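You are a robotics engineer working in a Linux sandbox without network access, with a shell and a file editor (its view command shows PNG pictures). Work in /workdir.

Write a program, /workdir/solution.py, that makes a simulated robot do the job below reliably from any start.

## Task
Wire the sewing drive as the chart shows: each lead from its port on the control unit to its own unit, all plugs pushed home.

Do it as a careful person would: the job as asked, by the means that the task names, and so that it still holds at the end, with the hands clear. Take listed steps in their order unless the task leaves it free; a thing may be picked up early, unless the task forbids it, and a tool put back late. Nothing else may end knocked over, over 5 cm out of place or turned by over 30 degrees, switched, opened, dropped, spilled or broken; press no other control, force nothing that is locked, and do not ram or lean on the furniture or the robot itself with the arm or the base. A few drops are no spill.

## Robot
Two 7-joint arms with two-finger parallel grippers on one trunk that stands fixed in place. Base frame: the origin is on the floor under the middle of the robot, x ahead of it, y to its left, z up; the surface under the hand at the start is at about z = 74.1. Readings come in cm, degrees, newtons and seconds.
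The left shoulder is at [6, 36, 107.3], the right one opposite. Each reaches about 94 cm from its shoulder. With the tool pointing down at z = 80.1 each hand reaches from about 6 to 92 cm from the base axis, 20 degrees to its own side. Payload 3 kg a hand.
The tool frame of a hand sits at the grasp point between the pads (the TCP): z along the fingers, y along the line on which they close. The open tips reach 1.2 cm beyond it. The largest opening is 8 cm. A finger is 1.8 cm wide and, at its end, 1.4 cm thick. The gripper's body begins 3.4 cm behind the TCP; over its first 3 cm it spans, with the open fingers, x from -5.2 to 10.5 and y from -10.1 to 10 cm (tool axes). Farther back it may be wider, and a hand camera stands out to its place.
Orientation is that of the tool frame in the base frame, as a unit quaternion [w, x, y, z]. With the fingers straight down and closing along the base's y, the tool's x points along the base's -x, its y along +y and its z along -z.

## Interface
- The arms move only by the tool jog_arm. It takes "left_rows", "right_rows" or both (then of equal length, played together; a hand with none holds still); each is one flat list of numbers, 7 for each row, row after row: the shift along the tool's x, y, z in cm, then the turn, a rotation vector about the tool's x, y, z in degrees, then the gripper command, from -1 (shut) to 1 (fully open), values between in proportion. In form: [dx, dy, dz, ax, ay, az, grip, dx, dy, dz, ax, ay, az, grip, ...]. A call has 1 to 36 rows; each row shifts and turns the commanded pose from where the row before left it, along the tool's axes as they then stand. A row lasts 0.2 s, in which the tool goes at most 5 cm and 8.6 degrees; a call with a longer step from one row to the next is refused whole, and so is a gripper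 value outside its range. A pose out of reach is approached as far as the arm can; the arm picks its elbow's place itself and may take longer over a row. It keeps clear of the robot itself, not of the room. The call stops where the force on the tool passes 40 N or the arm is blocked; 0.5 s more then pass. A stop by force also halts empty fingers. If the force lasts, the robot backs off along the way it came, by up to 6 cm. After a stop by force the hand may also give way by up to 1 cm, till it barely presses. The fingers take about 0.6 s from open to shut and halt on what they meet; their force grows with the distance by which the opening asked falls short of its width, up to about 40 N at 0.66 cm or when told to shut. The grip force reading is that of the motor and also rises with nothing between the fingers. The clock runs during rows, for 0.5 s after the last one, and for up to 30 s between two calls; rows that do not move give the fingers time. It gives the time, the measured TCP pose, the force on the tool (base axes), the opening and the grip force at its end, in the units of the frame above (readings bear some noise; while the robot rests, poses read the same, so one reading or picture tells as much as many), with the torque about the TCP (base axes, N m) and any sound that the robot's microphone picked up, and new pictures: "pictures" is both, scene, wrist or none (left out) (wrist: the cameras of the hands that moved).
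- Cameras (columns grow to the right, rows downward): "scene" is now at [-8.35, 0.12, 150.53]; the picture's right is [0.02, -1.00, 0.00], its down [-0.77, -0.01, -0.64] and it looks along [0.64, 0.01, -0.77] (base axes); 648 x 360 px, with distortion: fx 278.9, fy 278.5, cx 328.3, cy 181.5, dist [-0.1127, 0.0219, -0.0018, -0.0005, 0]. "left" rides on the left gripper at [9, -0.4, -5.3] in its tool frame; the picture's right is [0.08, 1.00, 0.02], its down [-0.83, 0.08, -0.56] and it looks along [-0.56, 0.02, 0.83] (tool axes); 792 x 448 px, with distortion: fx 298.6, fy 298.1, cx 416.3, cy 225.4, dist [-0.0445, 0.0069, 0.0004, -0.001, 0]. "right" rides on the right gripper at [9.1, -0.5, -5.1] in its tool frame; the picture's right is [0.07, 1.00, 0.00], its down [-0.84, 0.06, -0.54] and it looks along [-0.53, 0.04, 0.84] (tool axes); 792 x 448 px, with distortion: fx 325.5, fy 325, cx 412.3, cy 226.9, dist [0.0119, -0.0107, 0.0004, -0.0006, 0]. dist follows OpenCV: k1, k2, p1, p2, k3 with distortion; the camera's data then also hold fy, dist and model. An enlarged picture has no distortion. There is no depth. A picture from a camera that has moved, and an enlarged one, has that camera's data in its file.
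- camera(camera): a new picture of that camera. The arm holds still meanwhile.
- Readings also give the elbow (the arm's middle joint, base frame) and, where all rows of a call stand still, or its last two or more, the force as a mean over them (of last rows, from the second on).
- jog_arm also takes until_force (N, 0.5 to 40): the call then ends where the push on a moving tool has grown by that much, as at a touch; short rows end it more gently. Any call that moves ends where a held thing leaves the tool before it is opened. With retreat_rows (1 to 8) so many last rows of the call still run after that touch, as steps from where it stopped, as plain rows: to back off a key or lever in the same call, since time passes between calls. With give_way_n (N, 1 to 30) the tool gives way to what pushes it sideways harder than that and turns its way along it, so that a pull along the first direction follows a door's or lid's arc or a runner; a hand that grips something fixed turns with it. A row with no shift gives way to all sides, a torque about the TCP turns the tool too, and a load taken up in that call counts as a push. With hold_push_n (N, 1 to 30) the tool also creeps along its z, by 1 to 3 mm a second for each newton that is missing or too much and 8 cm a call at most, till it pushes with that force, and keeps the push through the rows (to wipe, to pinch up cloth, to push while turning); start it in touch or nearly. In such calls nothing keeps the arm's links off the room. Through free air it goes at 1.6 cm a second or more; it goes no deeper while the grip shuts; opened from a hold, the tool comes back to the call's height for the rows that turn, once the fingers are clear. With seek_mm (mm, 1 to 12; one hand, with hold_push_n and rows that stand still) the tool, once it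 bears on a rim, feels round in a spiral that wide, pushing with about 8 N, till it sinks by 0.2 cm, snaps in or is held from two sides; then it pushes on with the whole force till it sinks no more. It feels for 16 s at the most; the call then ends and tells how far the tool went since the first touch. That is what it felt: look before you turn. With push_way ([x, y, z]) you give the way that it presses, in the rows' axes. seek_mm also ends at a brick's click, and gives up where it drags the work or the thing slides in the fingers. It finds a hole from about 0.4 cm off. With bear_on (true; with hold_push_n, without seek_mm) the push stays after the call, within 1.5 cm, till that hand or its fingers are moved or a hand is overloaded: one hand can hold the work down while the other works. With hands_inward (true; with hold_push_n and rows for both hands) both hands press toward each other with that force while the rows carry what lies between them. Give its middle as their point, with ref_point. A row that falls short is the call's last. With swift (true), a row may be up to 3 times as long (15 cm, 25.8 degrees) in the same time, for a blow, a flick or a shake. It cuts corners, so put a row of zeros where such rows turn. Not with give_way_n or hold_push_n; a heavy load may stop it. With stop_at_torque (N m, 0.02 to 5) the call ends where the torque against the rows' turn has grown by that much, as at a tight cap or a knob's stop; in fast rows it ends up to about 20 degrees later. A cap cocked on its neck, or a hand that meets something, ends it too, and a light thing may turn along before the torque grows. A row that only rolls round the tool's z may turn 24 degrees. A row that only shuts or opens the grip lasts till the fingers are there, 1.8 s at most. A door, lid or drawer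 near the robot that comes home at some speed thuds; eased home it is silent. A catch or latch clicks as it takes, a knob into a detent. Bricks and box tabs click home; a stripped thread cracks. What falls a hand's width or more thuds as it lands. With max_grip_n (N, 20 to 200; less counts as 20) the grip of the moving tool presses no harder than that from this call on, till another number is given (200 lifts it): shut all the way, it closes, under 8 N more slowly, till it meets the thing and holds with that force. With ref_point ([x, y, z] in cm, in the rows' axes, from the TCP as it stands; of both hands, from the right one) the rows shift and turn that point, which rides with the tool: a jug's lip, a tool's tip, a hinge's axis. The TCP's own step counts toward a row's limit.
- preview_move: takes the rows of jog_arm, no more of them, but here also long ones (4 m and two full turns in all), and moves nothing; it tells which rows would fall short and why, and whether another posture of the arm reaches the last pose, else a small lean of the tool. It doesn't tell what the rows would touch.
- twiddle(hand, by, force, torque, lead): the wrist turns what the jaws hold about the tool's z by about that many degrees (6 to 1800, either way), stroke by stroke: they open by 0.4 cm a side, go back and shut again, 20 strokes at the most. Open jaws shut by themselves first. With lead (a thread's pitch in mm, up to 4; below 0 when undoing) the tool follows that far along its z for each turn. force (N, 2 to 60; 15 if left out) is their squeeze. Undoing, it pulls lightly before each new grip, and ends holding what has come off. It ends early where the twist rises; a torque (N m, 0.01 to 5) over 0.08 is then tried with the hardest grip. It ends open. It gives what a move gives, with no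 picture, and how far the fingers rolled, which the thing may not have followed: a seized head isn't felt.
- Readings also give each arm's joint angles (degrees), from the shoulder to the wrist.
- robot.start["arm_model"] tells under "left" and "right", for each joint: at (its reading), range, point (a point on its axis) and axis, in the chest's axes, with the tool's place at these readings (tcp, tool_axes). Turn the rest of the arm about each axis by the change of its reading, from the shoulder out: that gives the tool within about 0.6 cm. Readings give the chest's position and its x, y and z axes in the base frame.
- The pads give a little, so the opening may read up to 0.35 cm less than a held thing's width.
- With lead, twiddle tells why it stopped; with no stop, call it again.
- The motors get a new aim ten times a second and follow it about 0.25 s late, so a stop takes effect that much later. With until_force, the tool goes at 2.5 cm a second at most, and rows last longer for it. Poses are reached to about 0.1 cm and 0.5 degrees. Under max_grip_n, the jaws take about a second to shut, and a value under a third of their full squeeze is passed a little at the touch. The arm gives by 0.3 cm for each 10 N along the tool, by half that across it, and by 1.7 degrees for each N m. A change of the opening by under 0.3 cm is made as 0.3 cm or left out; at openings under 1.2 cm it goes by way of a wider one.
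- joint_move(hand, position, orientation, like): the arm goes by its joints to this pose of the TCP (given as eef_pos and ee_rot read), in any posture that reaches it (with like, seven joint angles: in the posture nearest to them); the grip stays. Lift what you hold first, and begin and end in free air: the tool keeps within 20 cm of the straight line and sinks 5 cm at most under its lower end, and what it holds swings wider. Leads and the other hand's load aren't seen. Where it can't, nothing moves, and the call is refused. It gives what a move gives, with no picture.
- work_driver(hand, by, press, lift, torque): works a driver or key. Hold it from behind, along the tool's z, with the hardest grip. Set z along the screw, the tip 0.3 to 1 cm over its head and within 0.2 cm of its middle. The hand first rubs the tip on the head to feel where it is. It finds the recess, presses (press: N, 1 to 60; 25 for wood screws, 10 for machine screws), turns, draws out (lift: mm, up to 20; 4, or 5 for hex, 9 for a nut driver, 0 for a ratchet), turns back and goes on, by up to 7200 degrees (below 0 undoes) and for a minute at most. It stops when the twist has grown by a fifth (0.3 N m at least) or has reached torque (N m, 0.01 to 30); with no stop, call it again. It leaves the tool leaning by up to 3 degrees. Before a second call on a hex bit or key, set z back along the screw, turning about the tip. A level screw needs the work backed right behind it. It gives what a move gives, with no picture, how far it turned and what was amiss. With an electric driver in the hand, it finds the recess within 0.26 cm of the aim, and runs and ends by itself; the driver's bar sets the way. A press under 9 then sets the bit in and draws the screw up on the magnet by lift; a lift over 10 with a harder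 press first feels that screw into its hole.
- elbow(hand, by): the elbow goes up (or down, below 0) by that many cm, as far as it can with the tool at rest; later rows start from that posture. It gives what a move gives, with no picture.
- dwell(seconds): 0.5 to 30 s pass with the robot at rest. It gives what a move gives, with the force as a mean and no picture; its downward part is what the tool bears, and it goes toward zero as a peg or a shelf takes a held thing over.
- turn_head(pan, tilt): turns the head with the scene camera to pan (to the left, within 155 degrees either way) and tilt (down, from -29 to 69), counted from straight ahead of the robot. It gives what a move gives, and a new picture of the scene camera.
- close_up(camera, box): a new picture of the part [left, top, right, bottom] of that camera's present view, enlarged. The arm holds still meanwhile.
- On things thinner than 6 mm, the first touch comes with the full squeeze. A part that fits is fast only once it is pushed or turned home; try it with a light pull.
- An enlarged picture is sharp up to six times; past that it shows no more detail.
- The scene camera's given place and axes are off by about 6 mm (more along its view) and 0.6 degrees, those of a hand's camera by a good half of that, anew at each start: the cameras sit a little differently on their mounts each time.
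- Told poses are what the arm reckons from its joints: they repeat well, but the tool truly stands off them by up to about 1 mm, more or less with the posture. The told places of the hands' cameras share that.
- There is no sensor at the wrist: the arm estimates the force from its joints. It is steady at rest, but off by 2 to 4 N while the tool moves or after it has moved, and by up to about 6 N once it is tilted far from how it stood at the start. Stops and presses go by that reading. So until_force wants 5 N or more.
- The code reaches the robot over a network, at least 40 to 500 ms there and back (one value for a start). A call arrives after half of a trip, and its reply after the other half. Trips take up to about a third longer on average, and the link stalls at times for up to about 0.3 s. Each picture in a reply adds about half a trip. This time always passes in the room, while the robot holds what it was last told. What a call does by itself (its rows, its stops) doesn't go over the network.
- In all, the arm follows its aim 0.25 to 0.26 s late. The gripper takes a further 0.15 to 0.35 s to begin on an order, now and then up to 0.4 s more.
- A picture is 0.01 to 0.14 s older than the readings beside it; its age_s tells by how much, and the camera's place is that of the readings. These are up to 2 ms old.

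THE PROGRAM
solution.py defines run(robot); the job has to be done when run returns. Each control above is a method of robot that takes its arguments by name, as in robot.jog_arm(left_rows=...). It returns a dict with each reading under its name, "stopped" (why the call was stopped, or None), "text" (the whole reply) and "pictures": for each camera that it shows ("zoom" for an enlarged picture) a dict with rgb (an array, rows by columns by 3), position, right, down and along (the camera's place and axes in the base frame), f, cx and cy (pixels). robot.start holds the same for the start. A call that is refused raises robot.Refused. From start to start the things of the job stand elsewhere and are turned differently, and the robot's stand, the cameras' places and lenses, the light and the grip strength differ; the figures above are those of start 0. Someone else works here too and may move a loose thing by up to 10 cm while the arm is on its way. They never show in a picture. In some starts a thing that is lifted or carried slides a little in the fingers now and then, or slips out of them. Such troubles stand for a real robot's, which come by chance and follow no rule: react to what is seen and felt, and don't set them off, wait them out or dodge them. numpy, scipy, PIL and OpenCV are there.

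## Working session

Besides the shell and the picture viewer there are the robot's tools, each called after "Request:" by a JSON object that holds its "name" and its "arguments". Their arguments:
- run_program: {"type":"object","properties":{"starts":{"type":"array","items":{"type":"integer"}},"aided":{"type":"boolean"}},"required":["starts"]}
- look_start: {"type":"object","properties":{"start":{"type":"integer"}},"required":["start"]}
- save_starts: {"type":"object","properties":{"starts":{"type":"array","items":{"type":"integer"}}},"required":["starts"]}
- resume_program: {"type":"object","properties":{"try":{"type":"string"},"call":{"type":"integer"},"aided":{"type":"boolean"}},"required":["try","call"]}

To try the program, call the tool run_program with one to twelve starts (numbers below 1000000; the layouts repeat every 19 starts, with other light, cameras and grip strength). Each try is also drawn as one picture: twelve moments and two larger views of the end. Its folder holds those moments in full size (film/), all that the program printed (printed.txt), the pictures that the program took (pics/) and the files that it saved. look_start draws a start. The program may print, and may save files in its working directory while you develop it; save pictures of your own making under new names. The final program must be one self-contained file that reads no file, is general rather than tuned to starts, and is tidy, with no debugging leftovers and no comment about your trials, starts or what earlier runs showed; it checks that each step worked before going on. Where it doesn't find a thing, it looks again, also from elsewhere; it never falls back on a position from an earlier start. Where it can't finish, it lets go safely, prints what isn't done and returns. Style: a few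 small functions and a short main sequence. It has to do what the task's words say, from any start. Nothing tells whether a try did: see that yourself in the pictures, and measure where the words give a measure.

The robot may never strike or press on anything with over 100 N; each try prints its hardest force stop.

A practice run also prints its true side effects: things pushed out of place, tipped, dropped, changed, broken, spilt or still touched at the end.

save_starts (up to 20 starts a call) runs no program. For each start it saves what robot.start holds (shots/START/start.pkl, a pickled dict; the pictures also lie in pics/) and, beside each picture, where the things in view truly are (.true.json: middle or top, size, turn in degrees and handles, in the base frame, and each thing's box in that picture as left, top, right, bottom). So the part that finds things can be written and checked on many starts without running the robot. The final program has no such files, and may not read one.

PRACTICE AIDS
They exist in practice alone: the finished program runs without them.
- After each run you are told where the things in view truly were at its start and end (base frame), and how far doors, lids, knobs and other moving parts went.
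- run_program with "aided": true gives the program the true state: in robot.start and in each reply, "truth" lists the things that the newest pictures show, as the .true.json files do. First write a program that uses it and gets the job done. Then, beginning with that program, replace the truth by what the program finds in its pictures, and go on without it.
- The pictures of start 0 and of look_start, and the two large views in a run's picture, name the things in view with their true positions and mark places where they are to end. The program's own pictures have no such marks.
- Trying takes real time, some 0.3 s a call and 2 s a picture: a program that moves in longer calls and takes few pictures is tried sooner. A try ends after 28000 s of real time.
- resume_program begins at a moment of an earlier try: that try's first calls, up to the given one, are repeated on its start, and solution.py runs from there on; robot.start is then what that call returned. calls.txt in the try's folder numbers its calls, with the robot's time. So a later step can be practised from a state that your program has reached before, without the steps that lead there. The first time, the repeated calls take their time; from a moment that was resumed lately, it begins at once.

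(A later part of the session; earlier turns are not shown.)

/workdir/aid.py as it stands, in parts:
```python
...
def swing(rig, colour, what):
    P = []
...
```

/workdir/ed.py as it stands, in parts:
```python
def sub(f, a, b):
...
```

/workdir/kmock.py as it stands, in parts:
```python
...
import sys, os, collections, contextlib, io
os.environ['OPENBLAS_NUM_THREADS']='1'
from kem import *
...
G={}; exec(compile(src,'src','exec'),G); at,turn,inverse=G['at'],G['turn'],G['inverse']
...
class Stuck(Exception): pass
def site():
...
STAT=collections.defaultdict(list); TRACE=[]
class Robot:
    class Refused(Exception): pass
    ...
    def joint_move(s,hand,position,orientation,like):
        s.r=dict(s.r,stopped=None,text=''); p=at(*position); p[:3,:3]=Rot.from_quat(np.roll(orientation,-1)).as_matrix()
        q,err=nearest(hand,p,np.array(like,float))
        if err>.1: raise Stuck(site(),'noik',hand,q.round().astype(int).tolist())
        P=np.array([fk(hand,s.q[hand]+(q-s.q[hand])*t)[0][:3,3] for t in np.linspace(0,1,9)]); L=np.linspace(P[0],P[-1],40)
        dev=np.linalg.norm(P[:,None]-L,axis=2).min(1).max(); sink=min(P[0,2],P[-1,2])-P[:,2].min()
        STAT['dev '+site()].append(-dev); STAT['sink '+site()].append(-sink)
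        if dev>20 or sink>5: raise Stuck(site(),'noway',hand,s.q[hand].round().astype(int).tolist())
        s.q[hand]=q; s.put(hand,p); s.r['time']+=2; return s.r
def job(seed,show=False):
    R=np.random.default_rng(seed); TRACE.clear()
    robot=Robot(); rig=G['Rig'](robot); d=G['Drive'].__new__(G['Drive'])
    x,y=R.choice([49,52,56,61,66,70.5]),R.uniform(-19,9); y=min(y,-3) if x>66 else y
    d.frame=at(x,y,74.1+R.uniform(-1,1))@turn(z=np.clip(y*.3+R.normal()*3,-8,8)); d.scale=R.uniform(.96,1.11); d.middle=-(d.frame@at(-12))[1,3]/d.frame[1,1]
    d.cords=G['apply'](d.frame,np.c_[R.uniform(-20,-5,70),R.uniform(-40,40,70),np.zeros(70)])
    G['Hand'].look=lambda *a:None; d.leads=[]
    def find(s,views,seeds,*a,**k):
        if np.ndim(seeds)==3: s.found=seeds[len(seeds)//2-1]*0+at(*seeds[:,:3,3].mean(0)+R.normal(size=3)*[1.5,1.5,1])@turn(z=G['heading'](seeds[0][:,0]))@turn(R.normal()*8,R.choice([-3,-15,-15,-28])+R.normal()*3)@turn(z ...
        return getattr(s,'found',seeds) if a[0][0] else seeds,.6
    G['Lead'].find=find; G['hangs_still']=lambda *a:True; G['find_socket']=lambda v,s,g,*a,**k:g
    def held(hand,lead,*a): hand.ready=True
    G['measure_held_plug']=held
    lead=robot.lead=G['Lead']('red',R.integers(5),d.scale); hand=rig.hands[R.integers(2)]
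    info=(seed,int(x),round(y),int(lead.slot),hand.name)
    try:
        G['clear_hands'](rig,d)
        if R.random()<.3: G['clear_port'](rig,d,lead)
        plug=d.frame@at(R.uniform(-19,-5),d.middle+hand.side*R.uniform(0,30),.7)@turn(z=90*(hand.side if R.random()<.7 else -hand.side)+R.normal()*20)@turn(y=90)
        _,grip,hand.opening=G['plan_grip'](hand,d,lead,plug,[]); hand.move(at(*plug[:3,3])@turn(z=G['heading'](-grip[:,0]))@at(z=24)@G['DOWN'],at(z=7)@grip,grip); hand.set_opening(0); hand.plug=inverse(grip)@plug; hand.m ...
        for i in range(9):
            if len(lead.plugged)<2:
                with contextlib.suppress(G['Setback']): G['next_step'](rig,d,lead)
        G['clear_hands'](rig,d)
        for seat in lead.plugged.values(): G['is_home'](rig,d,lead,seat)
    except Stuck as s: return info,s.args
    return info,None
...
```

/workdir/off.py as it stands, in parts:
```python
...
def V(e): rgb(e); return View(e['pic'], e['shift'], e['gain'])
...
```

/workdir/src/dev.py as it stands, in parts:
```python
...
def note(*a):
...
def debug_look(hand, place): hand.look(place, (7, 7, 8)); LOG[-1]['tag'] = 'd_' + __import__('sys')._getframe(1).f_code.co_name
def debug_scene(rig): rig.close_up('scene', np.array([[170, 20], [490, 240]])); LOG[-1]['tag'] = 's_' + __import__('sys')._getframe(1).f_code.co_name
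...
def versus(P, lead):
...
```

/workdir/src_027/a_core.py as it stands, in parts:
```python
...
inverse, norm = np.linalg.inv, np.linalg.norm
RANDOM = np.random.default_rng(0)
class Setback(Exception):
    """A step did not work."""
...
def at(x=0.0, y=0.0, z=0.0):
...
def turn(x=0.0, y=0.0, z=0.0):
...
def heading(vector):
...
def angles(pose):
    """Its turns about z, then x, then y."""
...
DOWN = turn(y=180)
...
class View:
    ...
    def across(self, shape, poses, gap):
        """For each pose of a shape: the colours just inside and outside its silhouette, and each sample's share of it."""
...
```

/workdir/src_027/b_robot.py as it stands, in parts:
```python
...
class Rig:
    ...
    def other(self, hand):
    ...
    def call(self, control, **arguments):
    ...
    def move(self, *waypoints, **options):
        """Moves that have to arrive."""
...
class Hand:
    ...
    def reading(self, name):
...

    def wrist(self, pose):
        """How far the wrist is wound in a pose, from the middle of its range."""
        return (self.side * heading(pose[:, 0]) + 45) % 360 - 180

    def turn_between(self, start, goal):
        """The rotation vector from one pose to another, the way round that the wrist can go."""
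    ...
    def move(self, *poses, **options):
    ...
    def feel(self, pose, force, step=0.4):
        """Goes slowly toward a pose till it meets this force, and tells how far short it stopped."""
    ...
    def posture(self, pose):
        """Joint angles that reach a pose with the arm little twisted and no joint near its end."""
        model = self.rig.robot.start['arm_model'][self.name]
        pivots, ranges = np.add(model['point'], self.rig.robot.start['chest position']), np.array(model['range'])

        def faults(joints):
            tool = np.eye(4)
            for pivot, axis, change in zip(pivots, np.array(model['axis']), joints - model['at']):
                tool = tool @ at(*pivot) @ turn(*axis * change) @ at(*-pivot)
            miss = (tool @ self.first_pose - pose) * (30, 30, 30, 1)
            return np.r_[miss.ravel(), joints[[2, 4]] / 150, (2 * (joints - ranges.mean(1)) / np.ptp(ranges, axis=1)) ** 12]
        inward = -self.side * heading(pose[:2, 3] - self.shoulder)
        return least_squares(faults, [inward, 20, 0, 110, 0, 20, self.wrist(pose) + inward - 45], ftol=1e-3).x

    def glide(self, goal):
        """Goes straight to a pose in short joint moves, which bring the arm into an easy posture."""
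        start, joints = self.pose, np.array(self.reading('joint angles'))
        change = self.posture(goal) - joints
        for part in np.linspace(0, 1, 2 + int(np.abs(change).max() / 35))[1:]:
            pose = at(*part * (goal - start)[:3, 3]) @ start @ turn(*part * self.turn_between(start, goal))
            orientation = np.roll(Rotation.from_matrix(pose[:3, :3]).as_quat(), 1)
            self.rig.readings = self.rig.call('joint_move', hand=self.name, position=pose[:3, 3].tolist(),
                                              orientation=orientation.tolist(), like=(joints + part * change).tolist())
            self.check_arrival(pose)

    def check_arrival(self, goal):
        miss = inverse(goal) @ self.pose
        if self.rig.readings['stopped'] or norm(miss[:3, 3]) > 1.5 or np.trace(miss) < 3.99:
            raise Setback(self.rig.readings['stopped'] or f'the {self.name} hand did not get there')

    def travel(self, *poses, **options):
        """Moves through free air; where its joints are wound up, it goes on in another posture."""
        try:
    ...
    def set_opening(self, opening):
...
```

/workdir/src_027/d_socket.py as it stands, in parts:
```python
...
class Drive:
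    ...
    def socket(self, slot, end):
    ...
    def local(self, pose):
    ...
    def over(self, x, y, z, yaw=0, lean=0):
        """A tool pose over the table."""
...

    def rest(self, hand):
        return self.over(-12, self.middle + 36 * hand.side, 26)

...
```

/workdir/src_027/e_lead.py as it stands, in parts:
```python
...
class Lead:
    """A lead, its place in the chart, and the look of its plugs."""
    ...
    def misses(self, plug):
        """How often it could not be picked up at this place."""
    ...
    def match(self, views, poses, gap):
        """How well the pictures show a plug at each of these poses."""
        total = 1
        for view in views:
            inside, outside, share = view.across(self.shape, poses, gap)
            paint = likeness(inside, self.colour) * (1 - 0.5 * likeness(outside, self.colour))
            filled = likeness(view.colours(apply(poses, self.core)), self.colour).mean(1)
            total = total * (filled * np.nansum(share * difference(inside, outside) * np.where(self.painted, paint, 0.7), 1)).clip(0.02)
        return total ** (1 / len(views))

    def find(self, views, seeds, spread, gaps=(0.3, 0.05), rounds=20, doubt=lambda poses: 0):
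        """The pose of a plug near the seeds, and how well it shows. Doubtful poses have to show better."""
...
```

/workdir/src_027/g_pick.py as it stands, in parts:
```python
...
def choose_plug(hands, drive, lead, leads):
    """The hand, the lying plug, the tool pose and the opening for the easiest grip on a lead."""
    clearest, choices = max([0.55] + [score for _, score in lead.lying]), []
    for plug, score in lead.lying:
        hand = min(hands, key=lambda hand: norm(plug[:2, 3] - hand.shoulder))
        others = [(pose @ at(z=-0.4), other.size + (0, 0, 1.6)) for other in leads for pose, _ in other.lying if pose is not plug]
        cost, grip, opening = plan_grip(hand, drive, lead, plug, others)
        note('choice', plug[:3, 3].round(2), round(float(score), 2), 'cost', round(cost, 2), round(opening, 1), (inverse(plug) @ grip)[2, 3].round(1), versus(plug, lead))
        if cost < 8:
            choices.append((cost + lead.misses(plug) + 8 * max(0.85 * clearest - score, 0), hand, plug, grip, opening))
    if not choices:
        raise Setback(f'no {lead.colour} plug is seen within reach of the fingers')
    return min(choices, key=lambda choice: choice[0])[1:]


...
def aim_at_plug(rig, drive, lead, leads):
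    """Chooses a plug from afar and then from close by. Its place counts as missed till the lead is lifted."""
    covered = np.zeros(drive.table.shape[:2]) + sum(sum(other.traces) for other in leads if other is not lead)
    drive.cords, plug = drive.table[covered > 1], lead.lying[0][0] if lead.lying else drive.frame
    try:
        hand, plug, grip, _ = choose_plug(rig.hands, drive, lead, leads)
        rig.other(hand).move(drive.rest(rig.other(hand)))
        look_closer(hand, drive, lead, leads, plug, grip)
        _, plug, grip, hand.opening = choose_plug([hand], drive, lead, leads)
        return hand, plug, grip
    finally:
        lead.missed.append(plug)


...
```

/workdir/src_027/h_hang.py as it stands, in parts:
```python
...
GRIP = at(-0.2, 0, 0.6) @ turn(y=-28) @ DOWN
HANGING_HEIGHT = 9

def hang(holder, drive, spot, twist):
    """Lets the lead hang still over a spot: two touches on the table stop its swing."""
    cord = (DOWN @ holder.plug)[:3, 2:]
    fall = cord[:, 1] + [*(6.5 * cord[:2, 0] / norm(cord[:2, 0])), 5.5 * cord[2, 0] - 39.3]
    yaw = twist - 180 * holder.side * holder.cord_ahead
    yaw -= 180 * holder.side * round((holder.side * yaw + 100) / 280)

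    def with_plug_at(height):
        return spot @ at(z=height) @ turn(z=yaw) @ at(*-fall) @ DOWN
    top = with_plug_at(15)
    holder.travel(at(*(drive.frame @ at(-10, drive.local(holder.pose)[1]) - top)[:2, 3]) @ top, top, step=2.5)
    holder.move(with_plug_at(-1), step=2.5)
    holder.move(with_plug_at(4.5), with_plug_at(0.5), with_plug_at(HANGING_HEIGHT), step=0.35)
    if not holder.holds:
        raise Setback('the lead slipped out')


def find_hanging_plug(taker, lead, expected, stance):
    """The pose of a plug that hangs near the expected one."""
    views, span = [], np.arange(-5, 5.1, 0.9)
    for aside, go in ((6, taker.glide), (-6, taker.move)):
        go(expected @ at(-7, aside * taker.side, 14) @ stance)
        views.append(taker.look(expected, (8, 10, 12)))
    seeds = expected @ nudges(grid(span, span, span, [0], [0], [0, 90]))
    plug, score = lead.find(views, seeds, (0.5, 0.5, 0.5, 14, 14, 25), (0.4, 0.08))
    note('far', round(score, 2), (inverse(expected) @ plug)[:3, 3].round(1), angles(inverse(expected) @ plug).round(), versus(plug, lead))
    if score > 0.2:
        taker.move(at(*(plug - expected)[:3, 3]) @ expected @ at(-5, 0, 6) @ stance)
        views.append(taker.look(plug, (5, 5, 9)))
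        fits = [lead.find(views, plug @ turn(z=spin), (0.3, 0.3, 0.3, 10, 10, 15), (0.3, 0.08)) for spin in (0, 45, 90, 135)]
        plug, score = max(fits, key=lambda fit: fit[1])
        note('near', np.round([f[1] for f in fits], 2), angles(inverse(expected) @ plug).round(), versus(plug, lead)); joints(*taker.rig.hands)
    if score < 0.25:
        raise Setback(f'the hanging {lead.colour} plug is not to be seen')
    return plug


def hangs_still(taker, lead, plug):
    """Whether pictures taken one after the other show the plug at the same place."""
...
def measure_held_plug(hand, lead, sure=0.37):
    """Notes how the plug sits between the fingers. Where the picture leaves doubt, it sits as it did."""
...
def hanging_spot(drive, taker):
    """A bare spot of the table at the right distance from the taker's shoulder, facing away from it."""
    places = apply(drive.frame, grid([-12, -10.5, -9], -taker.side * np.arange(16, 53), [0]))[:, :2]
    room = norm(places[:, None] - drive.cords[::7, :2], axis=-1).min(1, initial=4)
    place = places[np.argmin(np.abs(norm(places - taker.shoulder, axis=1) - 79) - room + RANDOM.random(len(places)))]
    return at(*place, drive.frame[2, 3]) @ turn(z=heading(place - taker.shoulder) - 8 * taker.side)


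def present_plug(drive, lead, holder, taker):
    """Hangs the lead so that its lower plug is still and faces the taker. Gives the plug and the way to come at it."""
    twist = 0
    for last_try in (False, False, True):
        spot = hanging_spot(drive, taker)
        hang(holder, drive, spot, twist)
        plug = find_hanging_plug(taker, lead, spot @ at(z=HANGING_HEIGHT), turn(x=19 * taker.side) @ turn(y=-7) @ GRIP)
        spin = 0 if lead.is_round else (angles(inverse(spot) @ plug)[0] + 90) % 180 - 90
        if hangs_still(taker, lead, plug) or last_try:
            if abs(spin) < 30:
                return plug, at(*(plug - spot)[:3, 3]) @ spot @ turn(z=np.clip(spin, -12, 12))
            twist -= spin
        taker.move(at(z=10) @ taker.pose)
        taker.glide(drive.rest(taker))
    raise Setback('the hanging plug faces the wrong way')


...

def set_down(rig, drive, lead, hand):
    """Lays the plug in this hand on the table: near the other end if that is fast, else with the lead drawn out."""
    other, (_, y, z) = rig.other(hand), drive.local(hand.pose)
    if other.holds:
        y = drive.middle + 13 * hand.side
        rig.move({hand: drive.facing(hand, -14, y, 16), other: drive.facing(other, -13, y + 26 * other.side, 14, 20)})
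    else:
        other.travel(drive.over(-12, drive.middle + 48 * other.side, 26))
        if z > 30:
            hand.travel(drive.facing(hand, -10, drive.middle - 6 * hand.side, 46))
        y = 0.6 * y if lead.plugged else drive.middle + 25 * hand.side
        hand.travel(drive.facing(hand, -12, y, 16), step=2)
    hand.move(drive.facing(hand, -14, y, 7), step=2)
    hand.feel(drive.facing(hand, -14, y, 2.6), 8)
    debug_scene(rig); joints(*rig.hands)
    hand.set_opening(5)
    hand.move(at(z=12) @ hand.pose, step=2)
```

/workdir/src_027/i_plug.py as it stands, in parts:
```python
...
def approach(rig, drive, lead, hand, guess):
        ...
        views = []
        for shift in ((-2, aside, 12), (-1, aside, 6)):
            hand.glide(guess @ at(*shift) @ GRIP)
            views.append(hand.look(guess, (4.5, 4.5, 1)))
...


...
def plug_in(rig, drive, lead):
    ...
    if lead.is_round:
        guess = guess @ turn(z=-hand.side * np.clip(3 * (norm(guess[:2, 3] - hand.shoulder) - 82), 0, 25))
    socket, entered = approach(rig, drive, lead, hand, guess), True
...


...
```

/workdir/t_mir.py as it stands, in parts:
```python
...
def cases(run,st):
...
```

```bash
cd /workdir && cat > t_mir3.py <<'E'
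from t_mir import *
os.environ['OPENBLAS_NUM_THREADS']='1'
S=[(1,1,1),(.96,.96,.96),(.96,.96,1),(.92,.92,1),(.92,.96,1),(.96,.92,1),(.92,.92,.96)]
print(S)
run=int(sys.argv[1])
for st in {26:(0,3,4,5,8,9,13,17),27:(1,2,6,7,10,11,12,14)}[run]:
    C=[c for c in cases(run,st) if c[0][c[1]]['colour'] not in('red','white') and abs(c[4])<8 and abs(c[2]-c[3])<4]
    R=[]
    for L,i,t,tt,y,k,l in C[::max(1,len(C)//4)][:4]:
        views=[V(L[j]) for j in (i-2,i-1,i)]; plug=L[i+1]['place']; r=[]
        for s in S:
            lead=Lead(L[i]['colour'],3,k); lead.shape[:,0]*=np.float32(s)
            r.append(lead.find(views,plug,(0.15,0.15,0.15,4,4,6),(.15,.06),8)[1])
        R.append(r)
    print(st,round(k,3),np.mean(R,0).round(2),L[i]['truth'][0]['size'],L[i]['truth'][0]['name'])
E
OPENBLAS_NUM_THREADS=1 python t_mir3.py 26 > /tmp/a.txt & OPENBLAS_NUM_THREADS=1 python /workdir/t_mir3.py 27; wait; cat /tmp/a.txt
```

```text
[(1, 1, 1), (0.96, 0.96, 0.96), (0.96, 0.96, 1), (0.92, 0.92, 1), (0.92, 0.96, 1), (0.96, 0.92, 1), (0.92, 0.92, 0.96)]
1 0.964 [0.61 0.67 0.65 0.64 0.66 0.64 0.64] [1.3, 1.3, 4.5] red plug
2 1.078 [0.61 0.66 0.65 0.61 0.65 0.63 0.62] [1.5, 1.5, 5.0] red plug
6 1.087 [0.53 0.59 0.57 0.55 0.57 0.56 0.55] [1.5, 1.5, 5.1] red plug
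7 0.948 [0.67 0.68 0.68 0.62 0.67 0.63 0.6 ] [1.3, 1.3, 4.4] red plug
10 1.082 [0.58 0.66 0.64 0.62 0.65 0.62 0.62] [1.5, 1.5, 5.0] red plug
11 1.11 [0.57 0.61 0.59 0.57 0.59 0.58 0.58] [1.5, 1.5, 5.1] red plug
12 1.087 [0.62 0.67 0.65 0.62 0.65 0.63 0.62] [1.5, 1.5, 5.0] red plug
14 1.011 [0.61 0.67 0.67 0.64 0.67 0.64 0.64] [1.4, 1.4, 4.7] red plug
[(1, 1, 1), (0.96, 0.96, 0.96), (0.96, 0.96, 1), (0.92, 0.92, 1), (0.92, 0.96, 1), (0.96, 0.92, 1), (0.92, 0.92, 0.96)]
0 0.996 [0.54 0.62 0.59 0.59 0.61 0.58 0.6 ] [1.4, 1.4, 4.6] red plug
3 1.005 [0.55 0.6  0.58 0.57 0.59 0.57 0.57] [1.4, 1.4, 4.6] red plug
4 1.051 [0.58 0.6  0.59 0.56 0.59 0.56 0.56] [1.4, 1.4, 4.9] red plug
5 1.071 [0.6  0.66 0.64 0.61 0.64 0.62 0.61] [1.5, 1.5, 5.0] red plug
8 1.024 [0.6  0.65 0.63 0.6  0.64 0.61 0.61] [1.4, 1.4, 4.8] red plug
9 0.962 [0.53 0.58 0.57 0.55 0.58 0.55 0.56] [1.3, 1.3, 4.4] red plug
13 1.006 [0.63 0.68 0.67 0.64 0.67 0.65 0.64] [1.4, 1.4, 4.6] red plug
17 1.093 [0.52 0.59 0.57 0.57 0.58 0.57 0.58] [1.5, 1.5, 5.1] red plug
```

```bash
cd /workdir && sed -i "s/not in('red','white') and abs(c\[4\])<8/in('red','white')/; s/Lead(L\[i\]\['colour'\],3,k)/Lead(L[i]['colour'],0,k)/; s/^S=.*/S=[(1,1,1),(.96,.96,.96),(.92,.92,.92)]/; s/    print(st,round(k,3).*/    if R: print(st,np.mean(R,0).round(2),end='; ')/" t_mir3.py && (OPENBLAS_NUM_THREADS=1 python t_mir3.py 26 > /tmp/a.txt & OPENBLAS_NUM_THREADS=1 python t_mir3.py 27; wait; cat /tmp/a.txt); echo; cat t_close2.py | cut -c1-260; cat ed.py; grep -h " near " runs/02[67]_start*/notes.txt | python -c "
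import sys,re,numpy as np
R=[]
for l in sys.stdin:
    b=re.findall(r'\[(.*?)\]',l); s=max(map(float,b[0].split())); e=np.linalg.norm(np.array(b[2].split(),float)) if len(b)>2 else 99
    R.append((s,round(e,1)))
print([(s,float(e)) for s,e in sorted(R) if s<.45 or e>.7])"
```

```text
[(1, 1, 1), (0.96, 0.96, 0.96), (0.92, 0.92, 0.92)]
1 [0.6  0.59 0.51]; 2 [0.57 0.54 0.46]; 6 [0.65 0.59 0.52]; 7 [0.65 0.62 0.54]; 10 [0.53 0.49 0.41]; 11 [0.6  0.56 0.47]; 12 [0.63 0.6  0.54]; 14 [0.64 0.64 0.58]; [(1, 1, 1), (0.96, 0.96, 0.96), (0.92, 0.92, 0.92)]
0 [0.56 0.55 0.5 ]; 3 [0.59 0.57 0.5 ]; 5 [0.58 0.56 0.49]; 9 [0.61 0.58 0.51]; 17 [0.57 0.57 0.49]; 
from off import *
SL={'red':0,'green':1,'yellow':2,'blue':3,'white':4}
F=pickle.load(open('frames.pkl','rb')); ims=[]; res=[]
for run,st in eval(sys.argv[1]):
    L=load(run,st); B,k=F[st][:2]
    idx=[i for i,e in enumerate(L) if e['tag']=='pick_up'][::2]
    seen=[]
    for i in idx:
        e=L[i]; c=e['colour']; ld=Lead(c,SL[c],k); vs=[V(L[i]),V(L[i+1])]
        T=[t for t in e['truth'] if t['name']==c+' plug' and norm(t['centre']-e['place'][:3,3])<5.5]
        if not T: continue
        t=min(T,key=lambda t:norm(t['centre']-e['place'][:3,3]))
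        if any(norm(np.subtract(t['centre'],s))<.3 for s in seen): continue
        seen.append(t['centre'])
        D=Drive.__new__(Drive); D.frame=B; D.scale=k; D.leads=[]; t0=time.time()
        ld.keep_best([p for p in ld.lying_plugs(vs,D,(0,90),.05) if apart(p[0],e['place'])<5.5])
        out=[]; im=bgr(L[i+1])
        for Q,s in ld.lying:
            t=min(T,key=lambda t:norm(t['centre']-Q[:3,3]))
            lev=at(*(Q@at(z=.05 if ld.is_round else -.125))[:3,3])@turn(z=heading(Q[:,2]))
            d=(inverse(lev)@[*t['centre'],1])[:3]; res.append(d)
            out.append(f"{s:.2f}"+('R' if abs(Q[2,1])>.7 and not ld.is_round else '')+(f' {d.round(1)}' if abs(d).max()>.4 else ''))
            draw(im,vs[1],ld.shape,Q)
        print(st,i,c[0],len(T),*out,f'{time.time()-t0:.0f}s',end='; ')
        ims.append(label(crop(im,vs[1],e['place'][:3,3],5,210),f'{st} {i}'))
montage(ims[:42],7,'v/a.png')
r=np.array(res); print(np.median(r,0).round(2),np.percentile(abs(r),85,axis=0).round(2))
def sub(f, a, b):
    s = open(f).read(); assert s.count(a) == 1, (f, a, s.count(a)); open(f, 'w').write(s.replace(a, b))
[(0.19, 2.1), (0.2, 3.0), (0.2, 8.6), (0.21, 1.6), (0.21, 3.2), (0.21, 8.4), (0.22, 7.9), (0.22, 47.7), (0.23, 1.4), (0.23, 1.5), (0.23, 1.6), (0.24, 1.6), (0.24, 47.4), (0.24, 52.9), (0.25, 5.1), (0.26, 6.0), (0.26, 6.2), (0.26, 6.4), (0.27, 4.6), (0.27, 6.7), (0.3, 2.1), (0.31, 2.2), (0.31, 2.2), (0.33, 2.1), (0.37, 0.3), (0.37, 1.9), (0.38, 0.8), (0.4, 0.1), (0.43, 0.2), (0.43, 0.7), (0.44, 0.1), (0.47, 99.0)]
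```

```bash
cd /workdir && cat > t_aim.py <<'E'
import sys,re,glob,numpy as np
R={True:[],False:[]}; P={True:[],False:[]}
for f in sorted(glob.glob(f'runs/{sys.argv[1]}_start*/notes.txt')):
    for l in open(f):
        if ' LEAD ' in l: rd=l.split()[-1] in('red','white')
        if ' aim ' in l and 'true' in l: R[rd].append(np.array(re.findall(r'\[(.*?)\]',l)[0].split(),float))
        if ' push 0 ' in l: P[rd].append('snap' in l.split(']')[2][:12])
for k in R: print('round' if k else 'rect',len(R[k]),np.percentile(R[k],[10,50,90],axis=0).round(2).tolist(),'first push snaps',sum(P[k]),len(P[k]))
E
python t_aim.py "02[67]"; cat t_held2.py | cut -c1-240 | head -40
```

```text
round 60 [[-0.07, -0.07, 0.02], [0.11, 0.0, 0.09], [0.24, 0.07, 0.18]] first push snaps 40 44
rect 102 [[-0.11, -0.06, -0.25], [-0.0, 0.02, -0.14], [0.18, 0.13, -0.03]] first push snaps 80 86
from off import *
import off
SL={'red':0,'green':1,'yellow':2,'blue':3,'white':4}
D=pickle.load(open('held.pkl','rb')); o=[]
N=[]
off.note=lambda *a:N.append(a); off.versus=lambda *a:''
class H:
    def look(s,*a): return s.v
    def reading(s,n): return 0
t0=time.time()
for name,e,k,kind in D:
    h=H(); h.v=V(e); h.pose=e['poses'][e['cam']]; h.plug=inverse(GRIP); ld=Lead(e['colour'],SL[e['colour']],k)
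    measure_held_plug(h,ld); P=h.pose@h.plug; del e['pic']['rgb']
    o.append([N[-1][1],*apply(inverse(P),[e['truth']['centre']])[0],SL[e['colour']]])
    if abs(o[-1][1])>.17 or o[-1][0]<.42: print(name,e['colour'],kind,np.round(o[-1],2),e['width'][e['cam']]/k)
o=np.array(o)
for s in range(5): print(s,o[o[:,4]==s].mean(0)[:4].round(2),o[o[:,4]==s].std(0)[:4].round(2))
print((time.time()-t0)/len(D),len(Lead('red',0,1).shape),len(Lead('red',1,1).shape))
```

```bash
cd /workdir && cat > /tmp/ed1.py <<'E'
import sys; sys.path.insert(0,'/workdir')
from ed import sub
sub('src/e_lead.py',"""            inside, outside, share = view.across(self.shape, poses, gap)
""","""            inside, outside, share = view.across(self.shape * (1 if self.is_round else 0.96), poses, gap)
""")
# robot
sub('src/b_robot.py','''        """Joint angles that reach a pose with the arm little twisted and no joint near its end."""''',
'''        """Joint angles that reach a pose with the arm little twisted, and how far they are from the joints' ends."""''')
sub('src/b_robot.py',"""        return least_squares(faults, [inward, 20, 0, 110, 0, 20, self.wrist(pose) + inward - 45], ftol=1e-3).x
""","""        best = least_squares(faults, [inward, 20, 0, 110, 0, 20, self.wrist(pose) + inward - 45], ftol=1e-3).x
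        return best, np.min([best - ranges[:, 0], ranges[:, 1] - best])
""")
s=open('src/b_robot.py').read(); a=s.index('    def glide(self'); b=s.index('    def check_arrival')
open('src/b_robot.py','w').write(s[:a]+'''    def glide(self, goal):
        """Goes straight to a pose: where it can, in short joint moves, which bring the arm into an easy posture."""
        start, joints = self.pose, np.array(self.reading('joint angles'))
        posture, room = self.posture(goal)
        change = posture - joints
        if room < 2 or self.holds and np.abs(change[[2, 4]]).max() > 110:
            return self.move(goal, step=2.5)
        for part in np.linspace(0, 1, 2 + int(np.abs(change).max() / 35))[1:]:
            pose = at(*part * (goal - start)[:3, 3]) @ start @ turn(*part * self.turn_between(start, goal))
            orientation = np.roll(Rotation.from_matrix(pose[:3, :3]).as_quat(), 1)
            try:
                self.rig.readings = self.rig.call('joint_move', hand=self.name, position=pose[:3, 3].tolist(),
                                                  orientation=orientation.tolist(), like=(joints + part * change).tolist())
            except Setback:
                return self.move(goal, step=2.5)
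            self.check_arrival(pose)

'''+s[b:])
sub('src/b_robot.py','''    def wrist(self, pose):''','''    def reach(self, pose):
        """How far a pose is from the shoulder, seen from above."""
        return norm(pose[:2, 3] - self.shoulder)

    def wrist(self, pose):''')
# picking
sub('src/g_pick.py',"""        hand = min(hands, key=lambda hand: norm(plug[:2, 3] - hand.shoulder))
""","""        strains = {hand: ((hand.reach(plug) - 56) / 23) ** 8 for hand in hands}
        hand = min(hands, key=lambda hand: strains[hand] + hand.reach(plug) / 50)
""")
sub('src/g_pick.py',"""            choices.append((cost + lead.misses(plug) + 8 * max(0.85 * clearest - score, 0), hand, plug, grip, opening))
""","""            cost += strains[hand] + lead.misses(plug) + 8 * max(0.85 * clearest - score, 0)
            choices.append((cost, hand, plug, grip, opening))
""")
sub('src/g_pick.py',"""        rig.other(hand).move(drive.rest(rig.other(hand)))
""","""        other = rig.other(hand)
        other.move(drive.rest(other, max(other.side * plug[1, 3] + 40, 36)))
""")
sub('src/d_socket.py',"""    def rest(self, hand):
        return self.over(-12, self.middle + 36 * hand.side, 26)""","""    def rest(self, hand, aside=36):
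        return self.over(-12, self.middle + aside * hand.side, 26)""")
sub('src/i_plug.py',"norm(guess[:2, 3] - hand.shoulder)","hand.reach(guess)")
sub('src/i_plug.py',"""        for shift in ((-2, aside, 12), (-1, aside, 6)):
            hand.glide(guess @ at(*shift) @ GRIP)""","""        for lookout in (at(-2, aside, 12) @ turn(y=10), at(-1, aside, 6)):
            hand.glide(guess @ lookout @ GRIP)""")
# hanging
s=open('src/h_hang.py').read()
a=s.index('def hang('); b=s.index('def find_hanging_plug')
s=s[:a]+'''def hang(holder, drive, spot, yaw):
    """Lets the lead hang still over a spot: two touches on the table stop its swing."""
    cord = (DOWN @ holder.plug)[:3, 2:]
    fall = cord[:, 1] + [*(6.5 * cord[:2, 0] / norm(cord[:2, 0])), 5.5 * cord[2, 0] - 39.3]

    def with_plug_at(height):
        return spot @ at(z=height) @ turn(z=yaw) @ at(*-fall) @ DOWN
    top = with_plug_at(15)
    holder.travel(at(*(drive.frame @ at(-10, drive.local(holder.pose)[1]) - top)[:2, 3]) @ top, step=2.5)
    holder.glide(top)
    holder.move(with_plug_at(-1), step=2.5)
    holder.move(with_plug_at(4.5), with_plug_at(0.5), with_plug_at(HANGING_HEIGHT), step=0.35)
    if not holder.holds:
        raise Setback('the lead slipped out')


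'''+s[b:]
a=s.index('def present_plug('); b=s.index('def set_down')
s=s[:a]+'''def attitude(lead, taker, plug):
    """How a hanging plug is spun, and how far its cord leans away from the taker and toward the robot."""
    x, y, z = plug[:3, 2]
    return np.array([0 if lead.is_round else (angles(plug)[0] + 90) % 180 - 90, heading([z, x]), -taker.side * heading([z, y])])


def present_plug(drive, lead, holder, taker):
    """Hangs the lead so that its lower plug is still and faces the taker. Gives the plug and the way to come at it."""
    yaws, yaw = holder.side * np.arange(-240, 41, 5), -180 * holder.side * holder.cord_ahead
    for patience in (1, 2, np.inf):
        spot = hanging_spot(drive, taker)
        hang(holder, drive, spot, yaw)
        plug = find_hanging_plug(taker, lead, spot @ at(z=HANGING_HEIGHT), turn(x=19 * taker.side) @ turn(y=-7) @ GRIP)
        seen = inverse(spot) @ plug
        attitudes = np.array([attitude(lead, taker, turn(z=other - yaw) @ seen) for other in yaws])
        awkward = (((attitudes + (0, 8, 3)) / (28, 24, 24)) ** 2).sum(1) + np.abs(yaws - yaw) / 500
        if awkward[yaws == yaw][0] + 3 * (not hangs_still(taker, lead, plug)) < awkward.min() + patience:
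            return plug, at(*(plug - spot)[:3, 3]) @ spot @ turn(z=np.clip(attitude(lead, taker, seen)[0], -12, 12))
        yaw = yaws[np.argmin(awkward + 0.2 * (lead.tries - 1) * RANDOM.random(len(yaws)))]
        taker.move(at(z=10) @ taker.pose)
        taker.glide(drive.rest(taker))


def take_hanging_plug(rig, drive, lead, holder):
    """The free hand takes the lower plug. It leans sideways, so that the cord passes beside it."""
    taker = rig.other(holder)
    taker.opening = 8
    taker.move(at(z=26 - drive.local(taker.pose)[2]) @ taker.pose)
    taker.glide(drive.rest(taker))
    plug, facing = present_plug(drive, lead, holder, taker)
    _, pitch, tilt = attitude(lead, taker, inverse(facing) @ plug)
    nearest = min(taker.reach(drive.socket(lead.slot, end)) for end in ('unit', 'port'))
    roll, lean = min(19 + 0.6 * max(tilt, 0), tilt + 32), np.clip(0.85 * (nearest - 49), 0, 8) - pitch
    stance = turn(x=roll * taker.side) @ turn(y=-np.clip(lean, 3, 20)) @ GRIP
    taker.glide(facing @ at(-4, -1.6 * taker.side) @ stance)
    taker.move(facing @ at(0, -1.6 * taker.side) @ stance, facing @ stance, step=0.7)
    debug_look(taker, plug); note('before', versus(plug, lead), round(pitch), round(tilt), round(lean)); joints(taker)
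    taker.set_opening(0)
    if not -0.3 < taker.reading('grip_width') - lead.size[1] < 0.15:
        taker.set_opening(8)
        raise Setback(f'the fingers missed the hanging {lead.colour} plug')
    x, _, z = (GRIP @ inverse(facing @ stance) @ plug)[:3, 2]
    taker.plug = inverse(GRIP) @ turn(y=heading([z, x]) + 1.5)
    beyond = drive.local(facing @ at(11, 3 * taker.side, 30))
    rig.move({holder: drive.facing(holder, *beyond), taker: facing @ at(-15, 0, 4) @ stance}, step=3)
    rig.move({holder: drive.facing(holder, -13, drive.middle + 13 * holder.side, 20, 10),
              taker: drive.facing(taker, -13, drive.middle + 13 * taker.side, 13, 15)}, step=3)
    debug_scene(rig); joints(*rig.hands)
    measure_held_plug(taker, lead)


'''+s[b:]
open('src/h_hang.py','w').write(s)
sub('src/h_hang.py',"if score < 0.25:","if score < 0.35:")
sub('src/h_hang.py',"""    other, (_, y, z) = rig.other(hand), drive.local(hand.pose)
""","""    other, x, (_, y, z) = rig.other(hand), -14, drive.local(hand.pose)
""")
sub('src/h_hang.py',"drive.facing(hand, -14, y, 16), other","drive.facing(hand, x, y, 16), other")
sub('src/h_hang.py',"other.travel(drive.over(-12, drive.middle + 48 * other.side, 26))","other.travel(drive.rest(other, 48))")
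sub('src/h_hang.py',"""        y = 0.6 * y if lead.plugged else drive.middle + 25 * hand.side
        hand.travel(drive.facing(hand, -12, y, 16), step=2)
    hand.move(drive.facing(hand, -14, y, 7), step=2)
    hand.feel(drive.facing(hand, -14, y, 2.6), 8)""","""        x, y = (x, 0.6 * y) if lead.plugged else (-9, 25 * hand.side)
        hand.travel(drive.facing(hand, x + 2, y, 16), step=2)
    hand.move(drive.facing(hand, x, y, 7), step=2)
    hand.feel(drive.facing(hand, x, y, 2.6), 8)""")
sub('src/h_hang.py',"drive.facing(hand, -10, drive.middle - 6 * hand.side, 46)","drive.facing(hand, -10, -6 * hand.side, 46)")
E
python /tmp/ed1.py && ./mk.sh && (python kmock.py 50 0 > /tmp/a.txt 2>&1 & python kmock.py 50 50; wait; cat /tmp/a.txt) | cut -c1-260
```

```text
stuck 28 of 50
23 take_hanging_plug+21 6 (51, 56, -10, 4, 'left') ('right', [85, 40, -26, 131, 4, -33, -11]) x: [49, 56, 61, 66, 66, 70]
1 approach+12<plug_in+7 noik (72, 70, -19, 4, 'right') ('left', [48, 70, -4, 35, -1, 58, 17]) x: [70]
1 hang+9<present_plug+5 noway (73, 66, -11, 2, 'left') ('right', [-61, 26, 102, 96, -25, 90, -77]) x: [66]
1 approach+12<plug_in+7 3 (74, 52, -4, 4, 'right') ('right', [-150, -15, 164, 143, 75, -3, -58]) x: [52]
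1  4 (79, 49, -17, 4, 'right') ('right', [16, -56, -2, 174, -2, 61, -47]) x: [49]
1 take_hanging_plug+11 6 (80, 70, -18, 3, 'right') ('right', [50, 51, -16, 113, -17, -33, -9]) x: [70]
    clear_hands+3 144 [ 3  5  8 27]
     99 [-9  2  8 29]
    dev hang+9<present_plug+5 113 [-5 -4 -2 -1]
    sink hang+9<present_plug+5 113 [-5 -4 -1  0]
    dev find_hanging_plug+4<present_plug+6 250 [-3 -3 -2 -2]
    dev present_plug+14<take_hanging_plug+6 53 [-2 -2 -2 -2]
    take_hanging_plug+12 82 [ 4  6  8 15]
    take_hanging_plug+21 156 [-9 -9 -9 18]
    take_hanging_plug+22 118 [ 0  1  2 15]
    set_down+13 35 [ 0  1 14 32]
    set_opening+2<set_down+15 35 [ 2  3 16 32]
    dev plug_in+18 72 [-3 -2 -1  0]
    approach+5<plug_in+7 23 [ 6  6  7 25]
    nearer_hand+2<is_home+2 88 [ 5  6  7 24]
    is_home+4 44 [ 6  6  6 21]
    nearer_hand+2<clear_port+3 34 [ 6  6  9 30]
    approach+12<plug_in+7 10 [-9 -5 13 20]
    take_hanging_plug+11 2 [-9 -9 -8 -4]
stuck 32 of 50
26 take_hanging_plug+21 6 (0, 70, -11, 3, 'left') ('left', [57, 39, -8, 125, -2, -33, -17]) x: [49, 52, 61, 66, 70, 70]
2  4 (11, 49, -5, 0, 'right') ('right', [30, -15, -6, 174, -5, 20, -57]) x: [49, 49]
2 hang+9<present_plug+5 noway (43, 61, -18, 3, 'right') ('left', [-59, 30, 105, 96, -29, 92, -76]) x: [61, 66]
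1 hang+9<present_plug+5 noik (2, 70, -11, 1, 'left') ('left', [14, 36, 0, 28, 0, 115, -117]) x: [70]
1  6 (27, 49, -10, 3, 'right') ('right', [161, -42, -147, 163, -4, -33, -51]) x: [49]
    clear_hands+3 136 [ 1  3  8 28]
    nearer_hand+2<clear_port+3 32 [ 6  6 17 30]
     97 [-9 -9  8 30]
    take_hanging_plug+4 71 [ 6  6 11 33]
    dev hang+9<present_plug+5 94 [-5 -5 -2 -1]
    sink hang+9<present_plug+5 94 [-5 -5 -1  0]
    dev find_hanging_plug+4<present_plug+6 176 [-3 -3 -3 -2]
    take_hanging_plug+12 68 [ 5  5  8 14]
    take_hanging_plug+21 121 [-9 -9 -9 15]
    take_hanging_plug+22 84 [ 0  1  4 16]
    set_down+13 24 [ 0  1  5 27]
    set_opening+2<set_down+15 24 [ 2  3  7 27]
    dev present_plug+14<take_hanging_plug+6 17 [-2 -2 -2 -2]
    dev plug_in+18 54 [-3 -3 -1  0]
    approach+5<plug_in+7 18 [ 4  4  7 30]
    nearer_hand+2<is_home+2 72 [ 6  6  9 28]
    is_home+4 36 [ 4  5  6 28]
```

```bash
cd /workdir && cat > /tmp/ed2.py <<'E'
import sys; sys.path.insert(0,'/workdir')
from ed import sub
sub('src/h_hang.py',"""    beyond = drive.local(facing @ at(11, 3 * taker.side, 30))
    rig.move({holder: drive.facing(holder, *beyond), taker: facing @ at(-15, 0, 4) @ stance}, step=3)
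""","""    holder.move(drive.facing(holder, *drive.local(facing @ at(23, 3 * taker.side, 26))), step=3)
""")
sub('kmock.py',"if err>.1: raise Stuck(site(),'noik',hand,q.round().astype(int).tolist())","if err>.1: STAT['noik '+site()].append(-9); raise s.Refused()")
sub('kmock.py',"if dev>20 or sink>5: raise Stuck(site(),'noway',hand,s.q[hand].round().astype(int).tolist())","if dev>20 or sink>5: raise s.Refused()")
sub('kmock.py',"        _,grip,hand.opening=G['plan_grip']","        hand=min(rig.hands,key=lambda h:((h.reach(plug)-56)/23)**8+h.reach(plug)/50)\n        _,grip,hand.opening=G['plan_grip']")
E
python /tmp/ed2.py && ./mk.sh && cat > k2.sh <<'E'
(python kmock.py 50 0 > /tmp/a.txt 2>&1 & python kmock.py 50 50; wait; cat /tmp/a.txt) | grep -v "dev \|nearer_hand\|clear_hands\|is_home\|set_opening" | cut -c1-200
E
sh k2.sh
```

```text
stuck 4 of 50
1 hang+8<present_plug+5 4 (69, 49, -4, 2, 'right') ('left', [58, 45, 18, 21, -14, 115, -45]) x: [49]
1 approach+12<plug_in+7 4 (72, 70, -19, 4, 'right') ('left', [48, 77, -10, 22, 5, 64, 16]) x: [70]
1 hang+8<present_plug+5 7 (79, 49, -17, 4, 'right') ('left', [62, 42, 9, 33, -7, 105, 98]) x: [49]
1 take_hanging_plug+11 6 (80, 70, -18, 3, 'right') ('right', [49, 51, -16, 113, -17, -33, -9]) x: [70]
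    take_hanging_plug+4 98 [ 5  6 14 31]
    sink hang+9<present_plug+5 133 [-5 -4 -1  0]
    approach+5<plug_in+7 47 [ 4  6 10 31]
    noik approach+12<plug_in+7 1 [-9 -9 -9 -9]
    take_hanging_plug+11 3 [-9 -9 -7  1]
stuck 7 of 50
1 hang+9<present_plug+5 4 (2, 70, -11, 1, 'left') ('left', [12, 41, 14, 21, -10, 119, -113]) x: [70]
1 hang+8<present_plug+5 4 (11, 49, -5, 0, 'right') ('left', [57, 44, 22, 19, -17, 118, -42]) x: [49]
1 push_home+3<plug_in+12 6 (14, 49, -9, 4, 'right') ('right', [2, 24, -4, 160, 3, -33, 3]) x: [49]
1 take_hanging_plug+11 6 (16, 61, -7, 2, 'right') ('right', [70, 51, -22, 113, -13, -33, -7]) x: [61]
1 approach+12<plug_in+7 3 (21, 52, -2, 3, 'right') ('right', [-145, -23, 164, 141, 37, -12, -15]) x: [52]
1  6 (27, 49, -10, 3, 'right') ('right', [161, -42, -147, 163, -4, -33, -51]) x: [49]
1 hang+8<present_plug+5 7 (37, 49, 0, 3, 'left') ('right', [61, 43, 8, 27, -6, 110, 119]) x: [49]
     99 [-9  6  9 33]
    take_hanging_plug+4 95 [ 6  6 11 33]
    sink hang+9<present_plug+5 124 [-4 -3 -1  0]
    take_hanging_plug+12 91 [ 2  5  7 14]
    set_down+13 46 [ 1  3  8 30]
    approach+7<plug_in+7 176 [ 2  6 14 37]
    push_home+3<plug_in+12 173 [-9  6 15 34]
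    plug_in+16 86 [ 3  6 13 30]
    approach+5<plug_in+7 43 [ 2  3 10 33]
    noik hang+9<present_plug+5 1 [-9 -9 -9 -9]
    take_hanging_plug+11 2 [-9 -9 -8 -4]
    approach+12<plug_in+7 16 [-9 -6  2 21]
```

```bash
cd /workdir && cat > /tmp/ed3.py <<'E'
import sys; sys.path.insert(0,'/workdir')
from ed import sub
sub('src/h_hang.py',"""    top = with_plug_at(15)
    holder.travel(at(*(drive.frame @ at(-10, drive.local(holder.pose)[1]) - top)[:2, 3]) @ top, step=2.5)
""","""    top, y = with_plug_at(15), max(drive.local(holder.pose)[1], drive.middle, key=lambda y: y * holder.side)
    holder.travel(at(*(drive.frame @ at(-10, y) - top)[:2, 3]) @ top, step=2.5)
""")
sub('src/h_hang.py',"np.clip(lean, 3, 20)","np.clip(lean, 3, 19)")
sub('src/i_plug.py',"turn(y=10)","turn(y=np.clip(62 - hand.reach(guess), 0, 12))")
E
python /tmp/ed3.py && ./mk.sh && for s in 21 27 16; do python kmock.py show $s 7 | cut -c1-200; done
```

```text
((21, 52, -2, 3, 'right'), ('approach+12<plug_in+7', 3, 'right', [-145, -23, 164, 141, 31, -12, -10]))
take_hanging_plug+20 left [-107, 59, 109, 121, -54, 88, -47]
take_hanging_plug+21 left [-80, 47, 107, 157, -59, 47, 9]
take_hanging_plug+21 right [-66, 20, 87, 160, -36, 13, -21]
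approach+7<plug_in+7 left [-50, 41, 81, 142, -67, 29, 16]
approach+7<plug_in+7 right [-91, 8, 108, 149, -21, 28, 30]
approach+12<plug_in+7 right [-111, -16, 134, 142, 30, 7, -7]
approach+12<plug_in+7 right [-145, -23, 164, 141, 31, -12, -10]
((27, 49, -10, 3, 'right'), ('', 6, 'right', [161, -42, -147, 163, -4, -33, -51]))
clear_hands+3 left [2, -27, -2, 158, -1, 49, -5]
clear_hands+3 right [3, -46, -3, 171, -3, 55, 9]
clear_hands+5 left [0, -27, 0, 158, 0, 49, -6]
clear_hands+5 right [21, -49, -23, 170, -21, 58, 23]
clear_hands+5 right [38, -57, -42, 168, -38, 66, 36]
 right [161, -42, -147, 163, -4, -33, -51]
((16, 61, -7, 2, 'right'), ('take_hanging_plug+11', 6, 'right', [71, 51, -23, 113, -13, -33, -6]))
hang+11<present_plug+5 left [-94, 45, 113, 123, -41, 82, -82]
hang+11<present_plug+5 left [-94, 44, 118, 116, -38, 88, -84]
find_hanging_plug+4<present_plug+6 right [37, -2, -6, 143, -12, 19, 7]
find_hanging_plug+4<present_plug+6 right [68, 28, -21, 113, -6, 2, -10]
find_hanging_plug+4<present_plug+6 right [93, 29, -37, 116, -8, 4, 5]
find_hanging_plug+10<present_plug+6 right [79, 37, -27, 117, -7, -7, 1]
take_hanging_plug+11 right [71, 51, -23, 113, -13, -33, -6]
```

```bash
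cd /workdir && cat > /tmp/ed4.py <<'E'
import sys; sys.path.insert(0,'/workdir')
from ed import sub
sub('src/h_hang.py',"""    holder.travel(at(*(drive.frame @ at(-10, y) - top)[:2, 3]) @ top, step=2.5)
""","""    holder.glide(at(*(drive.frame @ at(-10, y) - top)[:2, 3]) @ top)
""")
sub('src/b_robot.py',"max() > 110","max() > 130")
sub('src/h_hang.py',"facing @ at(-4, -1.6","facing @ at(-3.5, -1.6")
sub('src/h_hang.py',"axis=1) - 79)","axis=1) - 80)")
E
python /tmp/ed4.py && ./mk.sh && sh k2.sh; python mock.py 0.2 30 | tail -3
```

```text
stuck 1 of 50
1 take_hanging_plug+11 6 (80, 70, -18, 3, 'right') ('right', [49, 52, -16, 110, -18, -33, -8]) x: [70]
    take_hanging_plug+4 100 [ 5  6 14 31]
    sink hang+8<present_plug+5 354 [-14  -4   0   0]
    plug_in+16 98 [ 4  5 12 33]
    approach+5<plug_in+7 49 [ 4  6  8 31]
    take_hanging_plug+11 1 [-9 -9 -9 -9]
stuck 3 of 50
1 take_hanging_plug+20 4 (2, 70, -11, 1, 'left') ('left', [7, 51, -4, 31, 3, 98, -86]) x: [70]
1 push_home+3<plug_in+12 6 (14, 49, -9, 4, 'right') ('right', [2, 24, -4, 160, 3, -33, 3]) x: [49]
1  6 (27, 49, -10, 3, 'right') ('right', [161, -42, -147, 163, -4, -33, -51]) x: [49]
     99 [-9  6  9 33]
    take_hanging_plug+4 97 [ 6  6 11 33]
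    sink hang+8<present_plug+5 342 [-15 -13   0   0]
    set_down+13 48 [ 0  2  6 28]
    approach+7<plug_in+7 190 [ 2  5 13 34]
    approach+5<plug_in+7 47 [ 2  3 10 31]
Still running in the background as job /tmp/bash_jobs.1000/a3f5206b39ac (pid 9194)./workdir/solution.py:338: RuntimeWarning: All-NaN slice encountered
  grey = np.nanmedian(view.colours(apply(seen, grid([0.87], [-5.2, 5.2], [-0.2, 0.2, 0.6]))[None])[0], 0)
/workdir/solution.py:338: RuntimeWarning: All-NaN slice encountered
  grey = np.nanmedian(view.colours(apply(seen, grid([0.87], [-5.2, 5.2], [-0.2, 0.2, 0.6]))[None])[0], 0)
/workdir/solution.py:338: RuntimeWarning: All-NaN slice encountered
  grey = np.nanmedian(view.colours(apply(seen, grid([0.87], [-5.2, 5.2], [-0.2, 0.2, 0.6]))[None])[0], 0)
/workdir/solution.py:338: RuntimeWarning: All-NaN slice encountered
  grey = np.nanmedian(view.colours(apply(seen, grid([0.87], [-5.2, 5.2], [-0.2, 0.2, 0.6]))[None])[0], 0)
/workdir/solution.py:338: RuntimeWarning: All-NaN slice encountered
  grey = np.nanmedian(view.colours(apply(seen, grid([0.87], [-5.2, 5.2], [-0.2, 0.2, 0.6]))[None])[0], 0)
/workdir/solution.py:338: RuntimeWarning: All-NaN slice encountered
  grey = np.nanmedian(view.colours(apply(seen, grid([0.87], [-5.2, 5.2], [-0.2, 0.2, 0.6]))[None])[0], 0)
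/workdir/solution.py:338: RuntimeWarning: All-NaN slice encountered
  grey = np.nanmedian(view.colours(apply(seen, grid([0.87], [-5.2, 5.2], [-0.2, 0.2, 0.6]))[None])[0], 0)
/workdir/solution.py:338: RuntimeWarning: All-NaN slice encountered
  grey = np.nanmedian(view.colours(apply(seen, grid([0.87], [-5.2, 5.2], [-0.2, 0.2, 0.6]))[None])[0], 0)
/workdir/solution.py:338: RuntimeWarning: All-NaN slice encountered
  grey = np.nanmedian(view.colours(apply(seen, grid([0.87], [-5.2, 5.2], [-0.2, 0.2, 0.6]))[None])[0], 0)
/workdir/solution.py:338: RuntimeWarning: All-NaN slice encountered
  grey = np.nanmedian(view.colours(apply(seen, grid([0.87], [-5.2, 5.2], [-0.2, 0.2, 0.6]))[None])[0], 0)
/workdir/solution.py:338: RuntimeWarning: All-NaN slice encountered
  grey = np.nanmedian(view.colours(apply(seen, grid([0.87], [-5.2, 5.2], [-0.2, 0.2, 0.6]))[None])[0], 0)
/workdir/solution.py:338: RuntimeWarning: All-NaN slice encountered
  grey = np.nanmedian(view.colours(apply(seen, grid([0.87], [-5.2, 5.2], [-0.2, 0.2, 0.6]))[None])[0], 0)
/workdir/solution.py:338: RuntimeWarning: All-NaN slice encountered
  grey = np.nanmedian(view.colours(apply(seen, grid([0.87], [-5.2, 5.2], [-0.2, 0.2, 0.6]))[None])[0], 0)
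/workdir/solution.py:338: RuntimeWarning: All-NaN slice encountered
  grey = np.nanmedian(view.colours(apply(seen, grid([0.87], [-5.2, 5.2], [-0.2, 0.2, 0.6]))[None])[0], 0)
/workdir/solution.py:338: RuntimeWarning: All-NaN slice encountered
  grey = np.nanmedian(view.colours(apply(seen, grid([0.87], [-5.2, 5.2], [-0.2, 0.2, 0.6]))[None])[0], 0)
/workdir/solution.py:338: RuntimeWarning: All-NaN slice encountered
  grey = np.nanmedian(view.colours(apply(seen, grid([0.87], [-5.2, 5.2], [-0.2, 0.2, 0.6]))[None])[0], 0)
/workdir/solution.py:338: RuntimeWarning: All-NaN slice encountered
  grey = np.nanmedian(view.colours(apply(seen, grid([0.87], [-5.2, 5.2], [-0.2, 0.2, 0.6]))[None])[0], 0)
/workdir/solution.py:338: RuntimeWarning: All-NaN slice encountered
  grey = np.nanmedian(view.colours(apply(seen, grid([0.87], [-5.2, 5.2], [-0.2, 0.2, 0.6]))[None])[0], 0)
/workdir/solution.py:338: RuntimeWarning: All-NaN slice encountered
  grey = np.nanmedian(view.colours(apply(seen, grid([0.87], [-5.2, 5.2], [-0.2, 0.2, 0.6]))[None])[0], 0)
/workdir/solution.py:338: RuntimeWarning: All-NaN slice encountered
  grey = np.nanmedian(view.colours(apply(seen, grid([0.87], [-5.2, 5.2], [-0.2, 0.2, 0.6]))[None])[0], 0)
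/workdir/solution.py:338: RuntimeWarning: All-NaN slice encountered
  grey = np.nanmedian(view.colours(apply(seen, grid([0.87], [-5.2, 5.2], [-0.2, 0.2, 0.6]))[None])[0], 0)
/workdir/solution.py:338: RuntimeWarning: All-NaN slice encountered
  grey = np.nanmedian(view.colours(apply(seen, grid([0.87], [-5.2, 5.2], [-0.2, 0.2, 0.6]))[None])[0], 0)
```

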